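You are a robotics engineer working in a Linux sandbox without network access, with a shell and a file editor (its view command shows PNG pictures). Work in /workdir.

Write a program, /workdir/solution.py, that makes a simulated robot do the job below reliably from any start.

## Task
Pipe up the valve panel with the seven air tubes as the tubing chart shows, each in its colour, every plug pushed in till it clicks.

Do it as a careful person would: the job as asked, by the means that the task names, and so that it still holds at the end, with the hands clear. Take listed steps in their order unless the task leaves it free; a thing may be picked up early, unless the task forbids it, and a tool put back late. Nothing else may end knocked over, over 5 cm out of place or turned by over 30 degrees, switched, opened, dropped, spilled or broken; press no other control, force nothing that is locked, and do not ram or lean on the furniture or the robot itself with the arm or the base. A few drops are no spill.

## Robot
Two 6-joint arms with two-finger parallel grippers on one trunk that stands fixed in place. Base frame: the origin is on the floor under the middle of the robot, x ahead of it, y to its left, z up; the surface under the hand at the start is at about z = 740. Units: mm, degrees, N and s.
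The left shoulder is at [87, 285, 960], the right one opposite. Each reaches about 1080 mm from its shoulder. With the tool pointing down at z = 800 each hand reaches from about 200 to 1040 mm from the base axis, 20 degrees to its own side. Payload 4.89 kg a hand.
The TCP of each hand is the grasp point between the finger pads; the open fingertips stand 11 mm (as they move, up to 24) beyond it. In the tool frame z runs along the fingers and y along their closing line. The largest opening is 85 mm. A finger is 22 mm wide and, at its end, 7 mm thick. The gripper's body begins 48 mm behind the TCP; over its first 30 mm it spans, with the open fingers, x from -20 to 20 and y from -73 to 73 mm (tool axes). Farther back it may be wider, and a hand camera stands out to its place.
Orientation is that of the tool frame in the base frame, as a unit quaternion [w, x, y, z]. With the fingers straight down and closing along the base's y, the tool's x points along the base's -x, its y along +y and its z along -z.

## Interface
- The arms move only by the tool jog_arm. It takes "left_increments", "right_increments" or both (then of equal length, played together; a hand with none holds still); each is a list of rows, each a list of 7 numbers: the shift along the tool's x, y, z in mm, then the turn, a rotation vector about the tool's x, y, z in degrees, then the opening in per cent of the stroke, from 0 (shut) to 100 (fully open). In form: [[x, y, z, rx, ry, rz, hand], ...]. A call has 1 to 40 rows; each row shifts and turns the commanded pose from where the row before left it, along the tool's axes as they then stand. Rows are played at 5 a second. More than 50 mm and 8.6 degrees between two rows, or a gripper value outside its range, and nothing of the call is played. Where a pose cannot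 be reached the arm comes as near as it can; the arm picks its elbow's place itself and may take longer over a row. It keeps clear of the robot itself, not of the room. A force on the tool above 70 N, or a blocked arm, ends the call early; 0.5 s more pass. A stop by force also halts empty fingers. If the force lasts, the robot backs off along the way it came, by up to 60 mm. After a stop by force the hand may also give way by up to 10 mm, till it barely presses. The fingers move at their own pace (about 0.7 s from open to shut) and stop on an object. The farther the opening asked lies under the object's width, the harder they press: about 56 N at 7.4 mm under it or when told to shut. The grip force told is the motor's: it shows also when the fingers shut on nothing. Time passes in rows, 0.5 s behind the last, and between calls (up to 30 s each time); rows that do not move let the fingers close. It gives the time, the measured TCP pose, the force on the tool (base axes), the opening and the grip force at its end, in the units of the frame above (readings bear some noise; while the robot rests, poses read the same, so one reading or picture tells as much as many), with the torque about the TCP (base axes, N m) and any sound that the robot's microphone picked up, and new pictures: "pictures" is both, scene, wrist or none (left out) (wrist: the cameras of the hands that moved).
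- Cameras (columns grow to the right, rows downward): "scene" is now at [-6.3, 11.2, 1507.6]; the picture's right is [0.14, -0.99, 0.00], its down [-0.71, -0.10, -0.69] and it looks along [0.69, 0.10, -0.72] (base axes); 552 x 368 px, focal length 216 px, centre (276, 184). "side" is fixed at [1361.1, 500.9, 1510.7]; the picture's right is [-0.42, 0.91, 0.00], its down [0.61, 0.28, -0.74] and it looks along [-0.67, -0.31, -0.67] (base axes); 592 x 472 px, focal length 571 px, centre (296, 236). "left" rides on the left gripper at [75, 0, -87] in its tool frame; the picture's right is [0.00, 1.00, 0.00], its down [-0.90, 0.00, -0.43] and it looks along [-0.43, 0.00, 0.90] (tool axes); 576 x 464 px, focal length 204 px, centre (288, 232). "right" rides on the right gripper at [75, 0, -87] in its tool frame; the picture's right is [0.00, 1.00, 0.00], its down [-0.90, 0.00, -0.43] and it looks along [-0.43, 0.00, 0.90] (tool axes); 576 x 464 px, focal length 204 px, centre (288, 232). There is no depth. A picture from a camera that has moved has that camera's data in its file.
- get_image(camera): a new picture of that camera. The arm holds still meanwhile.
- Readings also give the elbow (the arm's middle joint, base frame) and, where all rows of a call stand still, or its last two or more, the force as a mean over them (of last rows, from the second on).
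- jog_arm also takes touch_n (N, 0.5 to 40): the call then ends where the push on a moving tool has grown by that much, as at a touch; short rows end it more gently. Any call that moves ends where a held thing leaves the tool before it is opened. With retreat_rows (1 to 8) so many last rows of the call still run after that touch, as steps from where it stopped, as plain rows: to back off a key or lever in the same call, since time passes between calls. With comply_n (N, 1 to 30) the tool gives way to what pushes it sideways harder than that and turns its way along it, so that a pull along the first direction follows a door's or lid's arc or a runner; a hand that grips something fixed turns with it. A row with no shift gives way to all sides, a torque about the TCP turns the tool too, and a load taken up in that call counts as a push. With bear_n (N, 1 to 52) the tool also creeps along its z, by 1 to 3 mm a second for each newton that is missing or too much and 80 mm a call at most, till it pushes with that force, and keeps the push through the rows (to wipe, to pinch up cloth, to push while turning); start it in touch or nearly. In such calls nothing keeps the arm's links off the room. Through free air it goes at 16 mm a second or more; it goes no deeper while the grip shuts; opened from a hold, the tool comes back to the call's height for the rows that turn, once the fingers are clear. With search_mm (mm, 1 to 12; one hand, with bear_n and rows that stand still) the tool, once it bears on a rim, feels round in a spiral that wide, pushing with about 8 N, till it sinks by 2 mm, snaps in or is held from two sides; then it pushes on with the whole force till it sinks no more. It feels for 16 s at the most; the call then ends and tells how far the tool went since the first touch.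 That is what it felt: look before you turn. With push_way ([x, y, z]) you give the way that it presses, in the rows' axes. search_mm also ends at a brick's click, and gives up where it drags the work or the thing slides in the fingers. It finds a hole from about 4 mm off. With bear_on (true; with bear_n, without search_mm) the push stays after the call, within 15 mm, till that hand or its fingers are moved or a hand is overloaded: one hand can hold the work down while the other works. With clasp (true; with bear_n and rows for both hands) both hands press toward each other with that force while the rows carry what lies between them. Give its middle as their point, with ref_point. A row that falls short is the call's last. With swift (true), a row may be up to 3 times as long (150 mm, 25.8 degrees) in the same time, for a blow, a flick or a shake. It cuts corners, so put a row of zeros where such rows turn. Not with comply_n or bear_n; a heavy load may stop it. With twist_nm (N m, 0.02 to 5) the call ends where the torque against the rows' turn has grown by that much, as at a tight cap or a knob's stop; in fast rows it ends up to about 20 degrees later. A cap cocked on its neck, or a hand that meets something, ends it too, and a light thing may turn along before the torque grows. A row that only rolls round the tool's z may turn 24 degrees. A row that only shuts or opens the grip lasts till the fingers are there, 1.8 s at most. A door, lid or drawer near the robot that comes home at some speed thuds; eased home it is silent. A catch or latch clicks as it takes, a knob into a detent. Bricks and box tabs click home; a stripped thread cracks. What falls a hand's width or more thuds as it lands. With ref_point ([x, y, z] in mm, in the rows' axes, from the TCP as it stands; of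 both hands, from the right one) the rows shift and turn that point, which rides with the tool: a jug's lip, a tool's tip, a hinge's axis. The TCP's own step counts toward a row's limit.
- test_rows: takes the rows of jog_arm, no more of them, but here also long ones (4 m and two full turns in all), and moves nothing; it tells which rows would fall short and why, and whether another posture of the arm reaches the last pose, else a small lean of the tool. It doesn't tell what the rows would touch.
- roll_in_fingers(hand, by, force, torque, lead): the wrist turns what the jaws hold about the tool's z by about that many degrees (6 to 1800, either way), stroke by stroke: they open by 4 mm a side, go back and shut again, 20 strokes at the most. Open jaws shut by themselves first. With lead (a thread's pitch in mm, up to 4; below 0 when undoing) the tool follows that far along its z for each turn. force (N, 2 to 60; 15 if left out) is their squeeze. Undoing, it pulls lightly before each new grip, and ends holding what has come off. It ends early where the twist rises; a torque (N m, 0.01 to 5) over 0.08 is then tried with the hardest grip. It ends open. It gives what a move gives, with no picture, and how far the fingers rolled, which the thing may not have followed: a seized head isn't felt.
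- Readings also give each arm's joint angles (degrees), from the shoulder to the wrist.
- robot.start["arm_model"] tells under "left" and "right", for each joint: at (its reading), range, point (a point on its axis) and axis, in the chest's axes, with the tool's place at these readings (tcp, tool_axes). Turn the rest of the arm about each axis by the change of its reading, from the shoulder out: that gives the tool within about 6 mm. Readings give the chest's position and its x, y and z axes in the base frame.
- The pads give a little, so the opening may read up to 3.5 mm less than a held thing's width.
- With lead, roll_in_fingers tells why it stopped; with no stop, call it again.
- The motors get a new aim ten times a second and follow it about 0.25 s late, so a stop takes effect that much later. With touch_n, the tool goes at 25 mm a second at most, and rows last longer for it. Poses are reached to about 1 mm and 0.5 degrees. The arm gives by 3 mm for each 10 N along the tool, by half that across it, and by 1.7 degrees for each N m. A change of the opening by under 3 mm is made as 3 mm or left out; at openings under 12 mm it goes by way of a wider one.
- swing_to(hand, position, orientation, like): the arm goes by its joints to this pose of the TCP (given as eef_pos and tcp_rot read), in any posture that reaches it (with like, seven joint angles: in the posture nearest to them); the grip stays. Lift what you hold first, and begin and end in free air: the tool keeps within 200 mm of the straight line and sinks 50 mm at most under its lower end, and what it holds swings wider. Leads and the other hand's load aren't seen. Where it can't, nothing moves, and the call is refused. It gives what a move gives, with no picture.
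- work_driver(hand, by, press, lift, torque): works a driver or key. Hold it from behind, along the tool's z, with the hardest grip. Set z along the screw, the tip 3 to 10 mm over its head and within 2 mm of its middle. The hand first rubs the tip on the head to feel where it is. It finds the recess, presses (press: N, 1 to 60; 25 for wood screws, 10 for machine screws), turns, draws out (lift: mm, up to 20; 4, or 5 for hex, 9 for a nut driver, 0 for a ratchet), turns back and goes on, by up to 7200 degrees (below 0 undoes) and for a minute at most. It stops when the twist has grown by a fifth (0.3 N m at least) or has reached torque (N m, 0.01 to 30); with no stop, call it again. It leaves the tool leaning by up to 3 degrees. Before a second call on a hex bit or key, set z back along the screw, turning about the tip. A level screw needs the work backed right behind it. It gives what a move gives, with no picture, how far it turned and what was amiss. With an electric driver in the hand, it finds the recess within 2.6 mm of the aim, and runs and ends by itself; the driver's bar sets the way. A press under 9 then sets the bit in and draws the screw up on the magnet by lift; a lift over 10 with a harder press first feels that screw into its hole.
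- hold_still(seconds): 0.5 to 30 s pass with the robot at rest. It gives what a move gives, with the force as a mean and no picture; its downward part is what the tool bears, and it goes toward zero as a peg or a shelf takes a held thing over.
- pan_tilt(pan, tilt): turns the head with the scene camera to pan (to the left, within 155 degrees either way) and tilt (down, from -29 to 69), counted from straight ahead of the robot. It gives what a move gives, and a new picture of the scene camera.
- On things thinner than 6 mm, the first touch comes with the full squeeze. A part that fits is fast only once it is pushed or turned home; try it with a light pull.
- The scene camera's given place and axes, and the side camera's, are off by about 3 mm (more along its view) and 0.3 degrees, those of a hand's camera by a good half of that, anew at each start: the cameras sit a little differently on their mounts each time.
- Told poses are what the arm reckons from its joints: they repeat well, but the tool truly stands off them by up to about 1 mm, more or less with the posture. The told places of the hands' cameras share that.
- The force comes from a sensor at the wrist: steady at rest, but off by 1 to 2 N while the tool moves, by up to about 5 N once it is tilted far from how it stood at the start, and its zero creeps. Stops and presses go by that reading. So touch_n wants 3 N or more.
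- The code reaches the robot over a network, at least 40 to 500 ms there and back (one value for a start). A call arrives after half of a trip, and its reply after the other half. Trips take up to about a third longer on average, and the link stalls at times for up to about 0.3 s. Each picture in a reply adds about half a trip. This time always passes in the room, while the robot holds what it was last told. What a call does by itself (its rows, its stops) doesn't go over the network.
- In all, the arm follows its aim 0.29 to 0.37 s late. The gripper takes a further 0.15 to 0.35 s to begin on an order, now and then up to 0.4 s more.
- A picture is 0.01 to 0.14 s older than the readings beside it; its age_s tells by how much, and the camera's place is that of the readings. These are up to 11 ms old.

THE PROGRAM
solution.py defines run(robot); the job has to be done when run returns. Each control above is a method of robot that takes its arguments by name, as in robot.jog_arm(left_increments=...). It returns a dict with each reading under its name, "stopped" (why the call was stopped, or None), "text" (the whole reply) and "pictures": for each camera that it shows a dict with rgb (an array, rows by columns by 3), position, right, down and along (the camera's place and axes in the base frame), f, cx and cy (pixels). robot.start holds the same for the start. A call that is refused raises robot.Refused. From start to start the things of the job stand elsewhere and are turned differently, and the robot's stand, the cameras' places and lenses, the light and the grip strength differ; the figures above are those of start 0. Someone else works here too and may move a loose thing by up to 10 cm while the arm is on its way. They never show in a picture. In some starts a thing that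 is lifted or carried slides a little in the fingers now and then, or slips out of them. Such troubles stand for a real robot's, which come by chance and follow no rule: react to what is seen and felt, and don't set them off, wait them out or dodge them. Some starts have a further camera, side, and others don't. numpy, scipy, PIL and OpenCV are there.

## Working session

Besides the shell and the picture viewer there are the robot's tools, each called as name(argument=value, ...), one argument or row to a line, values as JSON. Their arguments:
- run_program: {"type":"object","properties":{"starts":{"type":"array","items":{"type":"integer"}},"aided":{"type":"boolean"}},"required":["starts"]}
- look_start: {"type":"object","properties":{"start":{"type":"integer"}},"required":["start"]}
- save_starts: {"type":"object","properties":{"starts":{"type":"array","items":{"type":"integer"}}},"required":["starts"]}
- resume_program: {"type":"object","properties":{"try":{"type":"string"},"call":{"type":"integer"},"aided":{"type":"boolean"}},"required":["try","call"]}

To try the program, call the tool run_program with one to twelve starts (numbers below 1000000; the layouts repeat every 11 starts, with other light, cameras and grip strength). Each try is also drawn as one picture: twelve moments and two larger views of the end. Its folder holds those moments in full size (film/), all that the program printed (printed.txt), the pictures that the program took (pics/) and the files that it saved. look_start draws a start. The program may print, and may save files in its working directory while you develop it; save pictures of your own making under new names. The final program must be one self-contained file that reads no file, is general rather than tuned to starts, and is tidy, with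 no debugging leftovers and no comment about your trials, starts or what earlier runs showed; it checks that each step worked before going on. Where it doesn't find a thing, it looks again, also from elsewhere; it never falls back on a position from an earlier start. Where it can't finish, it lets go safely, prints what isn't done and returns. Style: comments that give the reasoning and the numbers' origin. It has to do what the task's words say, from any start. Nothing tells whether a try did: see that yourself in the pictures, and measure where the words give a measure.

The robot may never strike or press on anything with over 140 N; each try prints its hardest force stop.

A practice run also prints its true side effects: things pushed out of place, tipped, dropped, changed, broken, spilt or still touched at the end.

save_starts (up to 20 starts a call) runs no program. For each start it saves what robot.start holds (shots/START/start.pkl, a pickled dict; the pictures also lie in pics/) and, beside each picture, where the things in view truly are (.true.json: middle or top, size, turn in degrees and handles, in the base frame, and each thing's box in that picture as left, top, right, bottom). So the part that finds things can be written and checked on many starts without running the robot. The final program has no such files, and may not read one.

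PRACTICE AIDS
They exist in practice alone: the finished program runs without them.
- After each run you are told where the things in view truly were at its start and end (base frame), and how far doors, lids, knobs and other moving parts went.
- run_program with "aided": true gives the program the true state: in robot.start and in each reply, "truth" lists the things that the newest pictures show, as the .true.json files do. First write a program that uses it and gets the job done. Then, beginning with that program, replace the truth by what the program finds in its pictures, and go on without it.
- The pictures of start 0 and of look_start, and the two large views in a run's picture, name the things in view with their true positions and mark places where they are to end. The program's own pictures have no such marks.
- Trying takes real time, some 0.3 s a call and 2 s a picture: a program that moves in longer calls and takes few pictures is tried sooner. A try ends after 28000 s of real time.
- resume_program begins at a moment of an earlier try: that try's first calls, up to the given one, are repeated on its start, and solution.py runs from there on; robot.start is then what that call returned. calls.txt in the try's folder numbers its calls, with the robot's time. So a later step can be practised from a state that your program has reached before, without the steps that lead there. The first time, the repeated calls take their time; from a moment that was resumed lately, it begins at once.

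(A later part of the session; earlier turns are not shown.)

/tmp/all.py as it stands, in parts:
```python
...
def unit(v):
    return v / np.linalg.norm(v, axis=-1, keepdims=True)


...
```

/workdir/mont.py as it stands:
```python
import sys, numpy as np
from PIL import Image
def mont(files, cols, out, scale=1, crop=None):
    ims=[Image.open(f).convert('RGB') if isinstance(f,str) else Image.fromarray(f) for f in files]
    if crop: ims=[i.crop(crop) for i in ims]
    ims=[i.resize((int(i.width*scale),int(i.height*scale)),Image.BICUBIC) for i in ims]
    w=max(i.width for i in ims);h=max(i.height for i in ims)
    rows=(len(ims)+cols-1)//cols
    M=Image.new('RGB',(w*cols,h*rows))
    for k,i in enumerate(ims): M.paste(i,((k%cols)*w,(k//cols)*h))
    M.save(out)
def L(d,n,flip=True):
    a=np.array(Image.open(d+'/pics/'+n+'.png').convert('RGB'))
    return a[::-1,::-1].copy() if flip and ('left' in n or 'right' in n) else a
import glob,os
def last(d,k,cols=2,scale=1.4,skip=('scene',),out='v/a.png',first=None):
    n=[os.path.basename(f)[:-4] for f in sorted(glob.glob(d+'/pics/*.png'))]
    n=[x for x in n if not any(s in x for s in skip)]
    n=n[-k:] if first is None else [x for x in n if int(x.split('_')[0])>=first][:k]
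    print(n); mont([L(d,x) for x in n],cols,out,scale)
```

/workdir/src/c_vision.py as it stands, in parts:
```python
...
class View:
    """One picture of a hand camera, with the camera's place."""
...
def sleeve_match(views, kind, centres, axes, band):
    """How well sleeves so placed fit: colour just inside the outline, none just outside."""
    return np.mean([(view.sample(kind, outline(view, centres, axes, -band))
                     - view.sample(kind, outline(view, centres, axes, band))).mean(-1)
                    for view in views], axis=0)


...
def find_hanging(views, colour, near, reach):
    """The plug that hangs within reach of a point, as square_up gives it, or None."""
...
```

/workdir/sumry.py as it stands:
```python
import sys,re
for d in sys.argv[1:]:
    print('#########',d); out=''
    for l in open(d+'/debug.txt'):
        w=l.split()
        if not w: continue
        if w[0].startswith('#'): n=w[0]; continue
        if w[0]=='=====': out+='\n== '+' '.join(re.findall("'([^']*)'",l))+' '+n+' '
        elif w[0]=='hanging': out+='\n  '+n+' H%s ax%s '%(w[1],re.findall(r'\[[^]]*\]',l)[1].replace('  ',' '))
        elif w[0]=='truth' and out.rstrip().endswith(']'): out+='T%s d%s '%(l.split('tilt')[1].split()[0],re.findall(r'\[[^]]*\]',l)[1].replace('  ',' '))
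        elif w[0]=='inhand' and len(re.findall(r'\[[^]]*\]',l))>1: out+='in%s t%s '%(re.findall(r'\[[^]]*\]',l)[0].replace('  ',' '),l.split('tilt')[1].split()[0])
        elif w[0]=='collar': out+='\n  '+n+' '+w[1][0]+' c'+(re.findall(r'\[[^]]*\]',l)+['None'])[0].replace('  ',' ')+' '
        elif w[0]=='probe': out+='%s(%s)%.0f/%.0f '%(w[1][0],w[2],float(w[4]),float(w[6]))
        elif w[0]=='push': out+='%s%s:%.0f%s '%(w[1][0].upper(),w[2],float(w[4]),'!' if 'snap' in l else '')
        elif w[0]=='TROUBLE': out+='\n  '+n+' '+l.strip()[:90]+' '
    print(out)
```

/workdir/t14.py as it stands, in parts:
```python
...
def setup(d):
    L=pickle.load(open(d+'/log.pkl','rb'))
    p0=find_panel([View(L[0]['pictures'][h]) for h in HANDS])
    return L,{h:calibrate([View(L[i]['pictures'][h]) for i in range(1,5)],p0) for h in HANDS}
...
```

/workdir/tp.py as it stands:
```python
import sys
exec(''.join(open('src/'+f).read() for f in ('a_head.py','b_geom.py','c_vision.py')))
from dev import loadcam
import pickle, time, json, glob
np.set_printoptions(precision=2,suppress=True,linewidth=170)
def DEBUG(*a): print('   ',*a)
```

resume_program(
  try="022_start3",
  call=38,
  aided=true,
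)

```text
start 3: the program ran to its end; ended at 148 s after 9 calls; force stops 0; side effects: none; picture: runs/023_start3/film.png
truly, at the start (base frame, mm): black air tube middle [719.0, 320.0, 743.0]; black tube plug middle [740.0, 485.0, 746.0], turned -100.0 degrees; black tube plug middle [699.0, 154.0, 746.0], turned -31.0 degrees; blue air tube middle [678.0, 369.0, 743.0]; blue tube plug middle [689.0, 536.0, 746.0], turned -157.0 degrees; blue tube plug middle [667.0, 202.0, 746.0], turned -18.0 degrees; yellow air tube middle [706.0, -190.0, 743.0]; yellow tube plug middle [678.0, -25.0, 746.0], turned -3.0 degrees; yellow tube plug middle [734.0, -354.0, 746.0], turned -159.0 degrees; blue air tube middle [618.0, 262.0, 743.0]; blue tube plug middle [622.0, 429.0, 746.0], turned 171.0 degrees; blue tube plug middle [607.0, 96.0, 746.0], turned 166.0 degrees; yellow air tube middle [649.0, -21.0, 743.0]; yellow tube plug middle [661.0, 145.0, 746.0], turned -116.0 degrees; yellow tube plug middle [635.0, -188.0, 746.0], turned -172.0 degrees; blue air tube middle [601.0, 321.0, 743.0]
truly, at the end (base frame, mm): black air tube middle [719.0, 320.0, 743.0]; black tube plug middle [740.0, 485.0, 746.0], turned -100.0 degrees; black tube plug middle [699.0, 154.0, 746.0], turned -31.0 degrees; blue air tube middle [678.0, 369.0, 743.0]; blue tube plug middle [689.0, 536.0, 746.0], turned -157.0 degrees; blue tube plug middle [667.0, 202.0, 746.0], turned -18.0 degrees; yellow air tube middle [706.0, -190.0, 743.0]; yellow tube plug middle [678.0, -25.0, 746.0], turned -2.0 degrees; yellow tube plug middle [734.0, -354.0, 746.0], turned -154.0 degrees; blue air tube middle [618.0, 262.0, 743.0]; blue tube plug middle [622.0, 429.0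, 746.0], turned 171.0 degrees; blue tube plug middle [607.0, 96.0, 746.0], turned 166.0 degrees; yellow air tube middle [839.0, 0.0, 883.0]; yellow tube plug middle [858.0, 62.0, 800.0], turned -120.0 degrees; yellow tube plug middle [788.0, -23.0, 802.0], turned -149.0 degrees; blue air tube middle [601.0, 321.0, 743.0]
127.6 [778.9 -24.9 828. ] F [-0.5, 0.7, 32.3] T [-0.04, 0.05, -0.08] 12.8 ([788.0, -23.0, 802.0], 1) snap 
-45.6]
left_elbow: [398.8, 377.0, 1213.1]
right_eef_pos: [778.9, -24.9, 828.0]
right_tcp_rot: [0.327, -0.076, 0.942, 0.029]
right_contact_force: [-0.5, 0.7, 32.3]
right_mean force: [-1.68, -0.17, 24.54]
right_ft_torque: [-0.04, 0.05, -0.08]
right_finger_gap: 12.8
right_gripper_force: 59.2
right_joint angles: [21.6, 48.6, 0.0, 88.0, 174.2, 97.4, 9.8]
right_elbow: [353.9, -296.0, 1240.9]
right joints allow a turn about the tool's z of: [160.0, -180.0]
chest position: [-0.6, 0.1, 960.1]
chest axes: [[1.0, 0.0, 0.0007], [0.0, 1.0, 0.0], [-0.0007, 0.0, 1.0]]
head pan, tilt: [-4.9, 41.4]
heard: snap
130.0 [779.5 -24.8 828.3] F [0.6, 1.3, 0.0] T [-0.08, 0.16, -0.09] 12.8 ([788.0, -23.0, 802.0], 0)  
[0.316, -0.077, 0.945, 0.026] [1.79, 1.85, 8.09]
time: 130.0
left_eef_pos: [853.0, 68.6, 830.1]
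left_tcp_rot: [0.317, 0.468, 0.805, -0.178]
left_contact_force: [-0.2, 0.3, 0.0]
left_mean force: [-0.15, 0.64, -0.44]
left_ft_torque: [0.12, 0.03, 0.01]
left_finger_gap: 12.8
left_gripper_force: 59.6
left_joint angles: [6.1, 53.4, 0.0, 76.9, 159.0, 57.
132.1 [779.6 -24.8 828.4] F [-0.3, 0.9, -2.1] T [-0.09, 0.19, -0.09] 12.8 ([788.0, -23.0, 802.0], 0)  
134.2 [779.4 -24.8 828.3] F [0.4, 0.7, 4.2] T [-0.11, 0.09, -0.1] 12.8 ([788.0, -23.0, 802.0], 0)  
[0.317, -0.077, 0.945, 0.026] [0.83, 0.73, 3.08]
136.1 [779.5 -24.7 827. ] F [-0.3, 0.6, 1.8] T [-0.06, 0.13, -0.07] 22.4 ([788.0, -23.0, 802.0], 0)  
[0.316, -0.077, 0.945, 0.026]
138.1 [779.5 -24.7 827.1] F [-0.2, 0.1, 1.8] T [-0.02, 0.13, -0.03] 22.4 ([788.0, -23.0, 802.0], 0)  
138.1 [853.   68.6 830.1] F [-0.4, 0.3, 0.4] T [0.11, 0.03, 0.02] 12.8 ([858.0, 62.0, 806.0], 1)  
141.2 [852.5  69.5 822.3] F [-3.5, -0.4, 49.8] T [-0.21, -0.01, 0.08] 12.8 ([858.0, 63.0, 800.0], 1) snap 
[0.337, 0.466, 0.796, -0.188]
144.4 [853.   68.8 822.8] F [0.3, -0.4, 2.0] T [0.0, 0.01, -0.01] 12.8 ([858.0, 62.0, 800.0], 1)  
[0.322, 0.469, 0.803, -0.18] [1.98, -0.68, 10.56]
146.2 [853.   68.8 822.7] F [-0.3, 0.1, 0.7] T [0.05, -0.03, -0.02] 22.4 ([858.0, 62.0, 800.0], 1)  
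[0.323, 0.468, 0.803, -0.179]
148.2 [853.   68.7 822.8] F [-0.3, 0.0, 0.7] T [0.05, -0.03, -0.03] 22.4 ([858.0, 62.0, 800.0], 1)
```

```bash
cd /workdir; cat hang.py; echo ------; cat t18.py; echo ------; cat t14.py; echo -----; cat show.py
```

```text
from t14 import *
def cases(dirs):
    for d in dirs:
        L,C=setup(d); col=None; looks=[]
        for l in open(d+'/debug.txt'):
            w=l.split()
            if w[0]=='=====': col=w[1]
            if w[0][0]=='#' and 'take_hanging' in w[2] and 'ln 2' in l and 'gap 8' in l: looks.append((int(w[0][1:]),{'L':'left','R':'right'}[w[3]]))
            if w[0]=='hanging' and looks:
                h=looks[-1][1]; ks=[k for k,_ in looks[-3:]]; looks=[]
                c=np.array(re.findall(r'\[([^]]*)\]',l)[0].split(),float)
                T=[t for t in L[ks[-1]].get('truth',[]) if t['name']==col+' tube plug' and np.linalg.norm(t['centre']-c)<25]
                yield dict(d=d,ks=ks,h=h,col=col,near=c,T=T[0] if T else None,pics=[L[k]['pictures'][h] for k in ks],mount=C[h][1],panel=(C[h][0].origin,C[h][0].yaw))
if __name__=='__main__':
    pickle.dump(list(cases(sys.argv[1:])),open('v/hang.pkl','wb'))
------
from t14 import *
for c in pickle.load(open('v/hang.pkl','rb')):
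    if not c['T'] or (len(sys.argv)>1 and c['col']!=sys.argv[1]): continue
    vs=[View(p,c['mount']) for p in c['pics']]
    ce,ax,res=find_hanging(vs,c['col'],c['near'],21)
    print(c['d'][-2:],c['ks'][0],c['h'][0],c['col'][:3],'T',c['T']['tilt'],'new',(ax[:2]*57.3).round(1),'|%.1f|'%np.degrees(np.arccos(-ax[2])),'d',(c['T']['centre']-ce-7*ax).round(1),'res %.1f'%res)
------
from tp import *
import tp,re
from mont import mont
tp.DEBUG=lambda *a:None
def setup(d):
    L=pickle.load(open(d+'/log.pkl','rb'))
    p0=find_panel([View(L[0]['pictures'][h]) for h in HANDS])
    return L,{h:calibrate([View(L[i]['pictures'][h]) for i in range(1,5)],p0) for h in HANDS}
def crop(v,c,fits=(),w=40,S=8,im=None):
    u=v.project(c).astype(int); im=v.picture['rgb'] if im is None else cv2.cvtColor((np.clip(im,0,1)*255).astype(np.uint8),cv2.COLOR_GRAY2RGB)
    im=cv2.copyMakeBorder(im,w,w,w,w,0)[max(0,u[1]):u[1]+2*w,max(0,u[0]):u[0]+2*w]
    im=cv2.resize(im,None,fx=S,fy=S,interpolation=cv2.INTER_CUBIC)
    for (cc,a),col in zip(fits,[(255,0,0),(0,255,0)]):
        for p in v.project(outline(v,cc[None],a[None],0)[0]): cv2.circle(im,tuple(((p-u+w)*S).astype(int)),2,col,-1)
    return im[::-1,::-1].copy()
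if __name__=='__main__':
    ims=[]
    for d,k,h in [('runs/011_start1',12,'left'),('runs/011_start1',22,'right'),('runs/011_start9',12,'left'),('runs/011_start2',12,'left')]:
        L,C=setup(d); panel,mount=C[h]
        vs=[View(L[i]['pictures'][h],mount) for i in (k,k+1)]
        near=panel.to_base((-150,-60-(45 if h=='right' else 0),55))
        f=find_hanging(vs,'yellow',near,60)
        for v in vs: ims+=[crop(v,f[0],[f],S=5),crop(v,f[0],[f],S=5,im=v.likeness('yellow'))]
    mont(ims,4,'v/a.png')
-----
import sys,pickle,numpy as np,cv2
from mont import mont
# usage: show.py run cols scale  idx:cam[:crop] ...
L=pickle.load(open('runs/'+sys.argv[1]+'/log.pkl','rb')); ims=[]
for a in sys.argv[4:]:
    k,c,*cr=a.split(':'); c={'l':'left','r':'right','s':'side'}[c]; k=int(k)
    while c not in L[k].get('pictures',{}): k+=1
    im=L[k]['pictures'][c]['rgb']
    if c!='side': im=im[::-1,::-1]
    if cr: im=cv2.resize(im[140:300,188:388].copy(),(576,464),interpolation=cv2.INTER_CUBIC)
    im=im.copy(); cv2.putText(im,'%d %s'%(k,c),(5,15),0,.5,(255,0,0)); ims.append(im)
mont(ims,int(sys.argv[2]),'v/a.png',float(sys.argv[3]))
```

```bash
cd /workdir; cat tp.py; cat > hang.py <<'EOF'
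from t14 import *
def cases(dirs):
    for d in dirs:
        L,C=setup(d); col=None; looks=[]; out=[]
        lines=open(d+'/debug.txt').read().split('\n')
        for l in lines:
            w=l.split()
            if not w: continue
            if w[0]=='=====': col=w[1]
            if w[0][0]=='#':
                if 'take_hanging' in w[2] and re.search(r'gap 8[0-9]',l) and L[int(w[0][1:])].get('pictures'): looks.append((int(w[0][1:]),{'L':'left','R':'right'}[w[3]]))
                elif 'take_hanging' not in w[2] or not re.search(r'gap 8[0-9]',l):
                    if looks: out.append((col,looks)); looks=[]
        for col,looks in out:
            h=looks[0][1]; ks=[k for k,_ in looks]
            o=L[ks[2]] if len(ks)>2 else None
            if o is None: continue
            p=np.array(o[h+'_eef_pos']); w,x,y,z=o[h+'_tcp_rot']; R=Rotation.from_quat([x,y,z,w]).as_matrix(); a=unit(R[:,2]*[1,1,0])
            near=p+55*a-85*Z
            T=[]
            for k in ks:
                t=[t for t in L[k].get('truth',[]) if t['name']==col+' tube plug' and t['centre'][2]>765 and np.linalg.norm(t['centre']-near)<110]
                T.append(t[0] if t else None)
            yield dict(d=d,ks=ks,h=h,col=col,near=near,T=T,pics=[L[k]['pictures'][h] for k in ks],mount=C[h][1],panel=(C[h][0].origin,C[h][0].yaw))
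if __name__=='__main__':
    pickle.dump(list(cases(sys.argv[1:])),open('v/hang.pkl','wb'))
EOF
python hang.py runs/022_start*; cat > t22.py <<'EOF'
from t14 import *
import time
for c in pickle.load(open('v/hang.pkl','rb')):
    for i in range(0,len(c['ks'])-2,3):
        T=next((t for t in c['T'][i:i+3][::-1] if t),None)
        vs=[View(p,c['mount']) for p in c['pics'][i:i+3]]
        f=find_hanging(vs,c['col'],c['near'] if not T or not i else T['centre'],75)
        s='%s %d %s %s '%(c['d'][-2:],c['ks'][i],c['h'][0],c['col'][:3])
        if T: s+='Toff %s T%d '%((T['centre']-c['near']+7*Z).round(),T['tilt'])
        if f:
            ce,ax,res=f
            s+='|%.0f| res %.1f m %s'%(np.degrees(np.arccos(-ax[2])),res,np.array([sleeve_match([v],c['col'],ce[None],ax[None],2.5)[0]*100 for v in vs]).astype(int))
            if T: s+=' d %s'%((T['centre']-ce-7*ax).round(1))
        bad=not f or not T or len(c['ks'])>3 or np.abs(T['centre']-ce-7*ax).max()>2 or abs(np.degrees(np.arccos(-ax[2]))-T['tilt'])>3 or min(sleeve_match([v],c['col'],ce[None],ax[None],2.5)[0] for v in vs)<0.7
        if bad: print(s)
        else: print('.',end='')
EOF
python t22.py
```

```text
import sys
exec(''.join(open('src/'+f).read() for f in ('a_head.py','b_geom.py','c_vision.py')))
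from dev import loadcam
import pickle, time, json, glob
np.set_printoptions(precision=2,suppress=True,linewidth=170)
def DEBUG(*a): print('   ',*a)
t0 12 l yel |5| res 1.0 m [99 92 71]
t0 23 r yel |9| res 0.7 m [89 89 82]
t0 58 l blu |3| res 0.2 m [97 98 94]
t0 69 r blu |13| res 0.5 m [93 92 92]
....t0 197 r yel Toff [-1.  5.  2.] T2 |3| res 0.1 m [93 95 95] d [ 1.   0.1 -2.4]
.t0 242 r blu Toff [-3.  2.  4.] T3 |5| res 0.5 m [90 96 94] d [ 1.7  1.3 -2.8]
...t1 12 l yel Toff [ 2. -5.  3.] T2 |3| res 0.7 m [94 98 66] d [1.1 1.1 0.8]
...t1 94 r blu |5| res 0.8 m [97 97 92]
.t1 146 l yel |3| res 0.9 m [96 93 73]
t1 157 r yel |10| res 0.5 m [93 94 93]
.t1 197 r yel Toff [-10.   1.   0.] T9 |13| res 1.0 m [95 97 96] d [ 0.9  0.4 -0.5]
...t1 281 l bla Toff [-10.   3.  -0.] T10 |11| res 0.0 m [53 61 65] d [0.2 1.7 0.3]
t3 12 l yel Toff [ 3. -4.  4.] T2 |4| res 0.9 m [97 65 86] d [1.6 0.6 1.5]
.t3 53 r blu |2| res 0.1 m [93 91 95]
.......t3 215 r yel Toff [-10.   3.  -2.] T9 |8| res 0.2 m [93 92 94] d [ 1.6  2.9 -2.3]
t3 245 l yel |4| res 0.6 m [94 98 97]
t3 256 r yel |10| res 0.3 m [94 90 90]
...t3 339 l bla Toff [-10.   3.  -0.] T9 |10| res 0.3 m [70 77 68] d [1.1 0.4 0.7]
t5 12 l yel Toff [ -8. -29.   3.] T7 |11| res 0.6 m [81 71 70] d [-11.3  28.   22.3]
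t5 16 l yel Toff [-36. -21.   2.] T3 
t5 20 l yel Toff [-33. -25.   1.] T4 
t5 24 l yel Toff [ -8. -13.   1.] T2 |1| res 0.8 m [75 74 88] d [ 2.1 -3.1 -4.2]
..t5 74 r blu |2| res 0.6 m [90 90 71]
t5 85 l blu |9| res 1.2 m [91 90 93]
t5 114 r blu Toff [-2.  1.  2.] T2 |2| res 0.6 m [86 90 91] d [ 1.1  1.4 -2.1]
...t5 197 l yel |3| res 0.1 m [96 97 97]
t5 208 r yel |10| res 0.3 m [88 86 90]
t5 240 r blu Toff [-0.  5.  4.] T2 |7| res 1.5 m [94 97 93] d [ 1.  -2.  -0.4]
..t5 316 r bla Toff [-9. -0.  1.] T9 |10| res 0.3 m [52 63 62] d [ 1.1 -0.4 -1.2]
t6 12 l yel Toff [ 27. -23.   4.] T9 |17| res 0.9 m [53 57 45] d [ 0.7 35.4 18.7]
t6 16 l yel Toff [-13. -12.   0.] T3 
t6 20 l yel Toff [-12. -11.  -2.] T3 |1| res 1.9 m [71 30 75] d [-4.9  2.6  7.8]
t6 24 l yel Toff [-6. -8.  0.] T2 |1| res 0.0 m [90 98 76] d [ 0.7  0.2 -1.2]
.t6 67 r blu |7| res 2.3 m [98 77 86]
t6 78 l blu |11| res 0.3 m [93 90 97]
t6 109 r blu Toff [-4. -1.  2.] T2 |6| res 1.9 m [99 98 83] d [-0.8 -0.6 -0.5]
.t6 155 l yel |2| res 0.2 m [97 99 79]
t6 166 r yel |13| res 1.1 m [93 92 92]
.t6 206 r yel Toff [-13.   3.   1.] T10 |15| res 0.6 m [94 96 95] d [-1.1  0.2  0.6]
.t6 247 l blu Toff [-8.  3. -2.] T9 |9| res 0.5 m [92 94 93] d [-0.1 -0.4 -2.1]
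t6 279 r bla Toff [1. 6. 2.] T2 |6| res 0.0 m [94 95 94] d [-1.1  0.7 -2.2]
.t9 12 l yel |2| res 0.1 m [92 93 72]
t9 23 r yel |11| res 0.6 m [91 95 94]
..t9 98 r blu |2| res 0.1 m [93 84 94]
.....
```

```bash
cd /workdir; cat > t23.py <<'EOF'
from t14 import *
for c in pickle.load(open('v/hang.pkl','rb')):
    T=[t['centre']-c['near']+7*Z for t in c['T'] if t]
    if len(T)>1 and np.ptp(T,0).max()>1.5: print(c['d'][-2:],c['ks'][0],c['h'][0],c['col'][:3],[tuple(t.round().astype(int).tolist()) for t in T])
EOF
python t23.py; grep -n "^#\(6\|7\|8\|9\|10\|11\|12\) " runs/022_start5/debug.txt runs/022_start6/debug.txt | cut -c1-190
```

```text
t5 12 l yel [(9, -30, 4), (-2, -33, 4), (-8, -29, 3), (-1, -5, 4), (-15, -8, 3), (-36, -21, 2), (-13, -13, 3), (-14, -12, 2), (-33, -25, 1), (-15, -17, 1), (-8, -13, 1), (-8, -13, 1)]
t5 42 r yel [(-8, 1, 4), (-7, 4, 2), (-7, 4, 2)]
t5 114 r blu [(-2, -1, 2), (-2, 1, 2), (-2, 1, 2)]
t6 12 l yel [(37, -30, 6), (33, -27, 6), (27, -23, 4), (7, 4, 4), (3, -1, 2), (-13, -12, 0), (-3, -6, 2), (-3, -6, 2), (-12, -11, -2), (-7, -9, 0), (-6, -8, 0), (-6, -8, 0)]
runs/022_start5/debug.txt:32:#6 25.9 pick:655 R [ 729.7 -484.7  844.1] err [-0.2  0.1 -0.1] az 125 ln -0.0 F [0.2, 0.1, 0.3] gap 20.7  
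runs/022_start5/debug.txt:37:#7 27.6 pick:666 R [ 729.9 -485.1  782.1] err [ 0.2 -0.3 -0.1] az 125 ln -0.0 F [0.2, -0.2, 0.4] gap 20.7  
runs/022_start5/debug.txt:38:#8 30.1 pick:667 R [ 729.9 -485.4  763.7] err [ 0.2 -0.6  3.5] az 125 ln -0.1 F [0.0, 0.0, 1.0] gap 20.7  stopped in row 8 (right hand): TOUCH; the commanded pos
runs/022_start5/debug.txt:39:#9 31.8 pick:668 R [ 729.8 -485.3  763.9] err [-0.1  0.1  0.2] az 125 ln -0.1 F [0.2, 0.2, 0.4] gap 12.9  
runs/022_start5/debug.txt:40:#10 36.6 pick:674 R [ 630.  -346.5 1149.2] err [-1.6 -0.6  0. ] az 125 ln 0.1 F [0.2, -0.4, -0.6] gap 12.9  
runs/022_start5/debug.txt:41:#11 40.2 take_tube:725 R [ 650.9 -171.6 1156.7] err [-2.1 -0.2 -0.4] az 60 ln 0.1 F [0.1, -0.4, -0.4] gap 12.9  
runs/022_start5/debug.txt:42:#12 45.6 take_hanging:684 L [707.1 -61.7 936.5] err [-0.5 -0.2 -0.6] az -112 ln 25.1 F [0.1, -1.2, 2.3] gap 85.1  
runs/022_start6/debug.txt:30:#6 23.4 pick:655 R [ 736.2 -320.8  844.7] err [ 0.4 -0.   0.2] az 73 ln -0.0 F [0.3, -0.1, 0.8] gap 21.8  
runs/022_start6/debug.txt:35:#7 25.1 pick:666 R [ 735.1 -318.9  782.3] err [-0.2  0.2 -0.2] az 71 ln 0.1 F [0.0, 0.1, 0.7] gap 21.8  
runs/022_start6/debug.txt:36:#8 27.6 pick:667 R [ 735.5 -319.2  763.9] err [ 0.2 -0.1  3.4] az 71 ln 0.2 F [0.0, -0.2, 0.4] gap 21.8  stopped in row 8 (right hand): TOUCH; the commanded pose
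runs/022_start6/debug.txt:37:#9 29.2 pick:668 R [ 735.6 -319.2  764.1] err [0.1 0.  0.2] az 71 ln 0.1 F [0.0, -0.5, 0.4] gap 12.8  
runs/022_start6/debug.txt:38:#10 34.0 pick:674 R [ 791.6 -157.6 1149.5] err [1.2 0.7 0. ] az 71 ln 0.0 F [0.0, 0.2, -0.4] gap 12.8  
runs/022_start6/debug.txt:39:#11 36.6 take_tube:725 R [ 655.   -21.1 1157.7] err [1.2 0.8 0.2] az 60 ln -0.0 F [0.4, -0.5, -0.1] gap 12.5  
runs/022_start6/debug.txt:40:#12 42.0 take_hanging:684 L [708.5  88.2 938.2] err [-0.2  0.3  0.7] az -112 ln 25.1 F [1.0, 0.7, 1.4] gap 85.1  
```

```bash
cd /workdir; grep -h "collar" runs/022_start*/debug.txt | awk '{print ($3=="None")?"None":"ok"}' | sort | uniq -c; python - <<'EOF'
import json,glob,pickle
for f in sorted(glob.glob('shots/0/pics/*.true.json'))[:3]:
    T=json.load(open(f)); T=T if isinstance(T,list) else T.get('things',T)
    print(f,[t['name'] for t in T] if isinstance(T,list) else T.keys())
L=pickle.load(open('runs/022_start1/log.pkl','rb'))
names=set()
for o in L:
    for t in o.get('truth',[]): names.add(t['name'])
print(names)
print([t for t in L[0]['truth'] if 'tube' not in t['name']])
EOF
python sumry.py runs/022_start1 | cut -c1-200 | head -70
```

```text
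      8 None
     74 ok
shots/0/pics/000_left.true.json ['black air tube', 'black tube plug', 'black tube plug', 'blue air tube', 'blue tube plug', 'blue tube plug', 'yellow air tube', 'yellow tube plug', 'yellow tube plug', 'blue air tube', 'blue tube plug', 'blue tube plug', 'yellow air tube', 'yellow tube plug', 'yellow tube plug', 'blue air tube']
shots/0/pics/000_right.true.json ['black air tube', 'black tube plug', 'black tube plug', 'blue air tube', 'blue tube plug', 'blue tube plug', 'yellow air tube', 'yellow tube plug', 'yellow tube plug', 'blue air tube', 'blue tube plug', 'blue tube plug', 'yellow air tube', 'yellow tube plug', 'yellow tube plug', 'blue air tube']
shots/0/pics/000_scene.true.json ['black air tube', 'black tube plug', 'black tube plug', 'blue air tube', 'blue tube plug', 'blue tube plug', 'yellow air tube', 'yellow tube plug', 'yellow tube plug', 'blue air tube', 'blue tube plug', 'blue tube plug', 'yellow air tube', 'yellow tube plug', 'yellow tube plug', 'blue air tube']
{'yellow air tube', 'blue tube plug', 'black tube plug', 'black air tube', 'blue air tube', 'yellow tube plug'}
[]
######### runs/022_start1

== TEAL SHUT 3B #4 
  #14 H0.88 ax[ -1.8 -2.7 -57.2] T2 d[1.1 1.1 0.8] 
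  #25 H0.96 ax[ -0.2 11.8 -56.1] T9 d[ 1.2 0.5 -1. ] 
  #32 l c[0. 0.2 0. ] in[-0.1 1.3 -1.3] t0 
  #32 r c[0.2 0.1 0. ] in[ 1.3 -0.4 1.5] t2 l(0)6/4 r(0)7/6 R34:13! L34:14! 
  #40 TROUBLE stopped in row 1 (left hand): the force on the tool passed its limit at 70 N (the  
== TEAL OPEN 3A #44 
  #55 H0.93 ax[ -0.7  5.1 -57.1] T3 d[ 0.8 0.1 -0.6] 
  #66 H0.95 ax[ -0.8 -11.4 -56.2] T9 d[ 0.8 -0. -1.1] 
  #73 l c[0.2 0.5 0. ] in[0.7 1.8 1.9] t1 
  #73 r c[0.1 0.1 0. ] in[0.4 0.2 1.5] t2 l(0)2/4 r(0)4/1 R34:10 R43:15! L34:11! 
== 2A BLACK OPEN #85 
  #96 H0.97 ax[ -2.2  4.2 -57.1] 
  #107 H0.95 ax[ -0.5 -12.1 -56. ] 
  #114 l c[-0.2 -0.  0. ] 
  #114 r c[0.4 0.1 0. ] l(0)5/3 r(0)9/4 R34:15! L34:10 L43:10 L52:16! 
  #124 TROUBLE stopped in row 1 (left hand): the force on the tool passed its limit at 76 N (the  
== 2B BLACK SHUT #129 
  #135 TROUBLE stopped in row 1 (right hand): the held thing left the tool; the commanded pose is 
  #148 H0.9 ax[ -1.1 -2.2 -57.2] 
  #159 H0.96 ax[ 0.  12.5 -55.9] 
  #166 l c[0.2 0.1 0. ] 
  #166 r c[0.5 0.4 0. ] l(0)9/4 r(0)8/4 L34:14! R34:14! 
== RED SHUT 1B #177 
  #188 H0.99 ax[ -1.4 -2.4 -57.2] T2 d[0.2 1.4 1.3] 
  #199 H0.97 ax[ -0.1 12.2 -56. ] T9 d[ 0.9 0.5 -1. ] 
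  #206 l c[ 0.2 -0.  0. ] in[-1.8 0.8 -1.1] t1 
  #206 r c[-0.8 0.2 0. ] in[ 1.1 -0.  1.4] t2 l(0)5/1 r(0)7/6 R34:13! L34:12 L43:12 L52:16! 
== RED OPEN 1A #220 
  #231 H0.97 ax[ -1.1  1. -57.3] T2 d[ 1.1 0.5 -1.3] 
  #242 H0.94 ax[ 1.3 -9.2 -56.5] T9 d[-0.2 1.4 -0.1] 
  #249 l c[0.2 0.1 0. ] in[-0.6 0.3 -0.3] t0 
  #249 r c[-0.7 -0.  0. ] in[1.4 0.2 0.9] t0 l(0)4/3 r(0)4/2 R34:13! L34:9 L43:14! 
== AIR OUT AIR IN #260 
  #272 H0.93 ax[ -0.9  2.9 -57.2] T2 d[ 0.7 -0.1 -0.9] 
  #283 H0.6 ax[ 2.4 -9.6 -56.4] T10 d[0.2 1.7 0.3] 
  #290 l cNone in[-1.8 1.1 -1.3] t0 
  #290 r c[-1. -0.1 0. ] in[ 1.1 -0.3 -0.3] t0 l(0)5/1 r(0)8/6 R34:14! L34:14! 
```

```bash
cd /workdir; cat > t24.py <<'EOF'
import pickle,sys,numpy as np
for d in sys.argv[1:]:
    L=pickle.load(open(d+'/log.pkl','rb')); prev=None
    for k,o in enumerate(L):
        T=o.get('truth')
        if not T: continue
        P=[(t['name'],np.array(t['centre'])) for t in T if 'plug' in t['name']]
        if prev is None: seen=list(P); prev=1; continue
        for n,c in P:
            if c[2]<760:
                dd=min([np.linalg.norm(c-q) for m,q in seen if m==n] or [0])
                if dd>12: print(d[-6:],k,n,c,'new by %.0f'%dd,end=' | ')
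                seen.append((n,c))
    print()
EOF
python t24.py runs/022_start*
```

```text
start1 61 blue tube plug [559. 363. 746.] new by 45 | 
start3 32 blue tube plug [604. 488. 746.] new by 62 | start3 45 yellow tube plug [ 711. -278.  747.] new by 79 | start3 189 yellow tube plug [ 786. -114.  758.] new by 140 | start3 192 yellow tube plug [ 729. -131.  759.] new by 59 | start3 207 yellow tube plug [ 734. -153.  758.] new by 21 | 
start5 51 blue tube plug [723. 349. 746.] new by 44 | start5 238 black tube plug [730. 190. 747.] new by 27 | start5 238 black tube plug [ 713. -142.  747.] new by 26 | 

start9 3 blue tube plug [665. 507. 746.] new by 126 | start9 33 blue tube plug [651. 173. 746.] new by 112 | 
```

```bash
cd /workdir; grep -H TROUBLE runs/022_start*/debug.txt | cut -c10-150; python sumry.py runs/022_start{0,3,5,6,9} | grep " r c" | sed 's/in\[[^]]*\]//; s/c\[[^]]*\]//' | cut -c1-150
```

```text
start0/debug.txt:      TROUBLE stopped in row 1 (right hand): the force on the tool passed its limit at 80 N (the readings are from after the
start0/debug.txt:      TROUBLE a hand fell 123 mm short of its aim
start0/debug.txt:      TROUBLE stopped in row 1 (right hand): the force on the tool passed its limit at 70 N (the readings are from after the
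start0/debug.txt:      TROUBLE stopped in row 1 (left hand): the force on the tool passed its limit at 106 N (the readings are from after the
start0/debug.txt:      TROUBLE a hand is caught on a tube
start0/debug.txt:      TROUBLE stopped in row 1 (right hand): the force on the tool passed its limit at 70 N (the readings are from after the
start1/debug.txt:      TROUBLE stopped in row 1 (left hand): the force on the tool passed its limit at 70 N (the readings are from after the 
start1/debug.txt:      TROUBLE stopped in row 1 (left hand): the force on the tool passed its limit at 76 N (the readings are from after the 
start1/debug.txt:      TROUBLE stopped in row 1 (right hand): the held thing left the tool; the commanded pose is now the measured one
start3/debug.txt:      TROUBLE the plug does not go into TEAL OPEN
start3/debug.txt:      TROUBLE stopped in row 1 (left hand): the force on the tool passed its limit at 70 N (the readings are from after the 
start3/debug.txt:      TROUBLE the plug slipped from the right hand
start3/debug.txt:      TROUBLE stopped in row 5 (right hand): the held thing left the tool; the commanded pose is now the measured one
start3/debug.txt:      TROUBLE stopped in row 1 (right hand): the force on the tool passed its limit at 70 N (the readings are from after the
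start5/debug.txt:      TROUBLE no hanging plug to be seen
start5/debug.txt:      TROUBLE stopped in row 1 (left hand): the force on the tool passed its limit at 70 N (the readings are from after the 
start5/debug.txt:      TROUBLE stopped in row 1 (left hand): the force on the tool passed its limit at 197 N (the readings are from after the
start5/debug.txt:      TROUBLE stopped in row 1 (right hand): the force on the tool passed its limit at 160 N (the readings are from after th
start5/debug.txt:      TROUBLE the plug is not where it seemed to be
start5/debug.txt:      TROUBLE the plug is not where it seemed to be
start5/debug.txt:      TROUBLE the plug is not where it seemed to be
start5/debug.txt:      TROUBLE a hand is caught on a tube
start6/debug.txt:      TROUBLE stopped in row 1 (right hand): the force on the tool passed its limit at 70 N (the readings are from after the
start6/debug.txt:      TROUBLE stopped in row 1 (left hand): the force on the tool passed its limit at 117 N (the readings are from after the
start6/debug.txt:      TROUBLE stopped in row 1 (left hand): the force on the tool passed its limit at 70 N (the readings are from after the 
start9/debug.txt:      TROUBLE stopped in row 1 (right hand): the force on the tool passed its limit at 73 N (the readings are from after the
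start9/debug.txt:      TROUBLE the plug slipped from the left hand
start9/debug.txt:      TROUBLE stopped in row 3 (left hand): the force on the tool passed its limit at 73 N (the readings are from after the 
start9/debug.txt:      TROUBLE stopped in row 3 (left hand): the force on the tool passed its limit at 75 N (the readings are from after the 
start9/debug.txt:      TROUBLE stopped in row 3 (left hand): the force on the tool passed its limit at 76 N (the readings are from after the 
start9/debug.txt:      TROUBLE stopped in row 3 (left hand): the force on the tool passed its limit at 75 N (the readings are from after the 
start9/debug.txt:      TROUBLE stopped in row 3 (left hand): the force on the tool passed its limit at 76 N (the readings are from after the 
start9/debug.txt:      TROUBLE stopped in row 3 (left hand): the force on the tool passed its limit at 77 N (the readings are from after the 
  #32 r  l(0)7/4 r(0)5/1 L34:12 L43:17! R34:10 R43:15! 
  #78 r  l(0)9/4 r(0)8/4 L34:9 L43:15! R34:14! 
  #120 r   t1 l(0)4/1 r(0)8/8 R34:14! L34:9 L43:17! 
  #162 r   t1 l(0)5/4 r(0)5/1 R34:11 R43:15! L34:5 L43:7 L52:9 L34:12 L43:13 L52:21! 
  #217 r   t1 l(0)4/1 r(0)8/4 R34:15! L34:13! 
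  #262 r   t1 l(0)8/4 r(0)4/2 L34:14! R34:10 R43:16! 
  #305 r   t3 l(0)10/5 r(0)14/14 r(6)5/4 L34:15! R34:7 R43:8 R52:16! 
  #32 r   t0 l(0)8/7 r(0)8/4 R34:14! L34:14! 
  #73 r  l(0)3/1 l(6)13/14 l(-6)13/14 r(0)8/4 
  #102 r  l(0)4/0 r(0)8/4 R34:14! L34:13! 
  #143 r   t2 l(0)4/4 r(0)3/1 r(6)4/5 R34:5 R43:7 R52:18! L34:9 L43:14! 
  #224 r   t2 l(0)5/1 r(0)5/8 R34:11! L34:10 L43:16! 
  #265 r  l(0)5/1 r(0)4/1 L34:14! R34:10 R43:15! 
  #308 r   t2 l(0)9/5 r(0)8/4 L34:15! R34:14! 
  #348 r   t1 l(0)7/4 r(0)8/7 R34:14! L34:13! 
  #51 r   t1 l(0)4/3 r(0)6/6 R34:12! L34:6 L43:7 L52:16! 
  #94 r  l(0)6/6 r(0)7/4 R34:14! L34:13! 
  #134 r   t1 l(0)8/5 r(0)6/8 L34:14! R34:13! 
  #174 r   t1 l(0)5/1 r(0)4/1 L34:15! R34:6 R43:7 R52:19! 
  #217 r  l(0)4/1 r(0)6/6 R34:13! L34:10 L43:12 L52:19! 
  #260 r   t5 l(0)9/4 r(0)14/14 r(6)5/3 L34:13 L43:15! R34:7 R43:7 R52:17! 
  #325 r   t1 l(0)5/1 r(0)7/7 R34:14! L34:10 L43:16! 
  #44 r   t0 l(0)8/6 r(0)4/1 L34:14! R34:10 R43:15! 
  #87 r  l(0)5/8 r(0)6/1 R34:12 R43:16! L34:12! 
  #129 r   t4 l(0)3/5 r(0)6/4 R34:7 R43:18! L34:5 L43:11 L52:17! 
  #175 r  l(0)7/6 r(0)6/7 L34:16! R34:13! 
  #215 r   t3 l(0)8/6 r(0)6/4 L34:14! R34:14! 
  #256 r   t2 l(0)4/1 r(0)7/8 R34:14! L34:9 L43:14! 
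  #299 r   t3 l(0)3/3 r(0)7/6 R34:13! L34:9 L43:14! 
  #32 r  l(0)5/3 r(0)6/1 R34:11 R43:16! L34:11 L43:18! 
  #76 r   t1 l(0)4/1 r(0)5/1 R34:11 R43:16! L34:12! 
  #118 r  l(0)6/6 r(0)9/5 R34:15! L34:13! 
  #158 r   t1 l(0)6/8 r(0)5/1 L34:14! R34:11 R43:16! 
  #200 r   t1 l(0)8/4 r(0)8/8 R34:14! L34:8 L43:8 L52:15 
```

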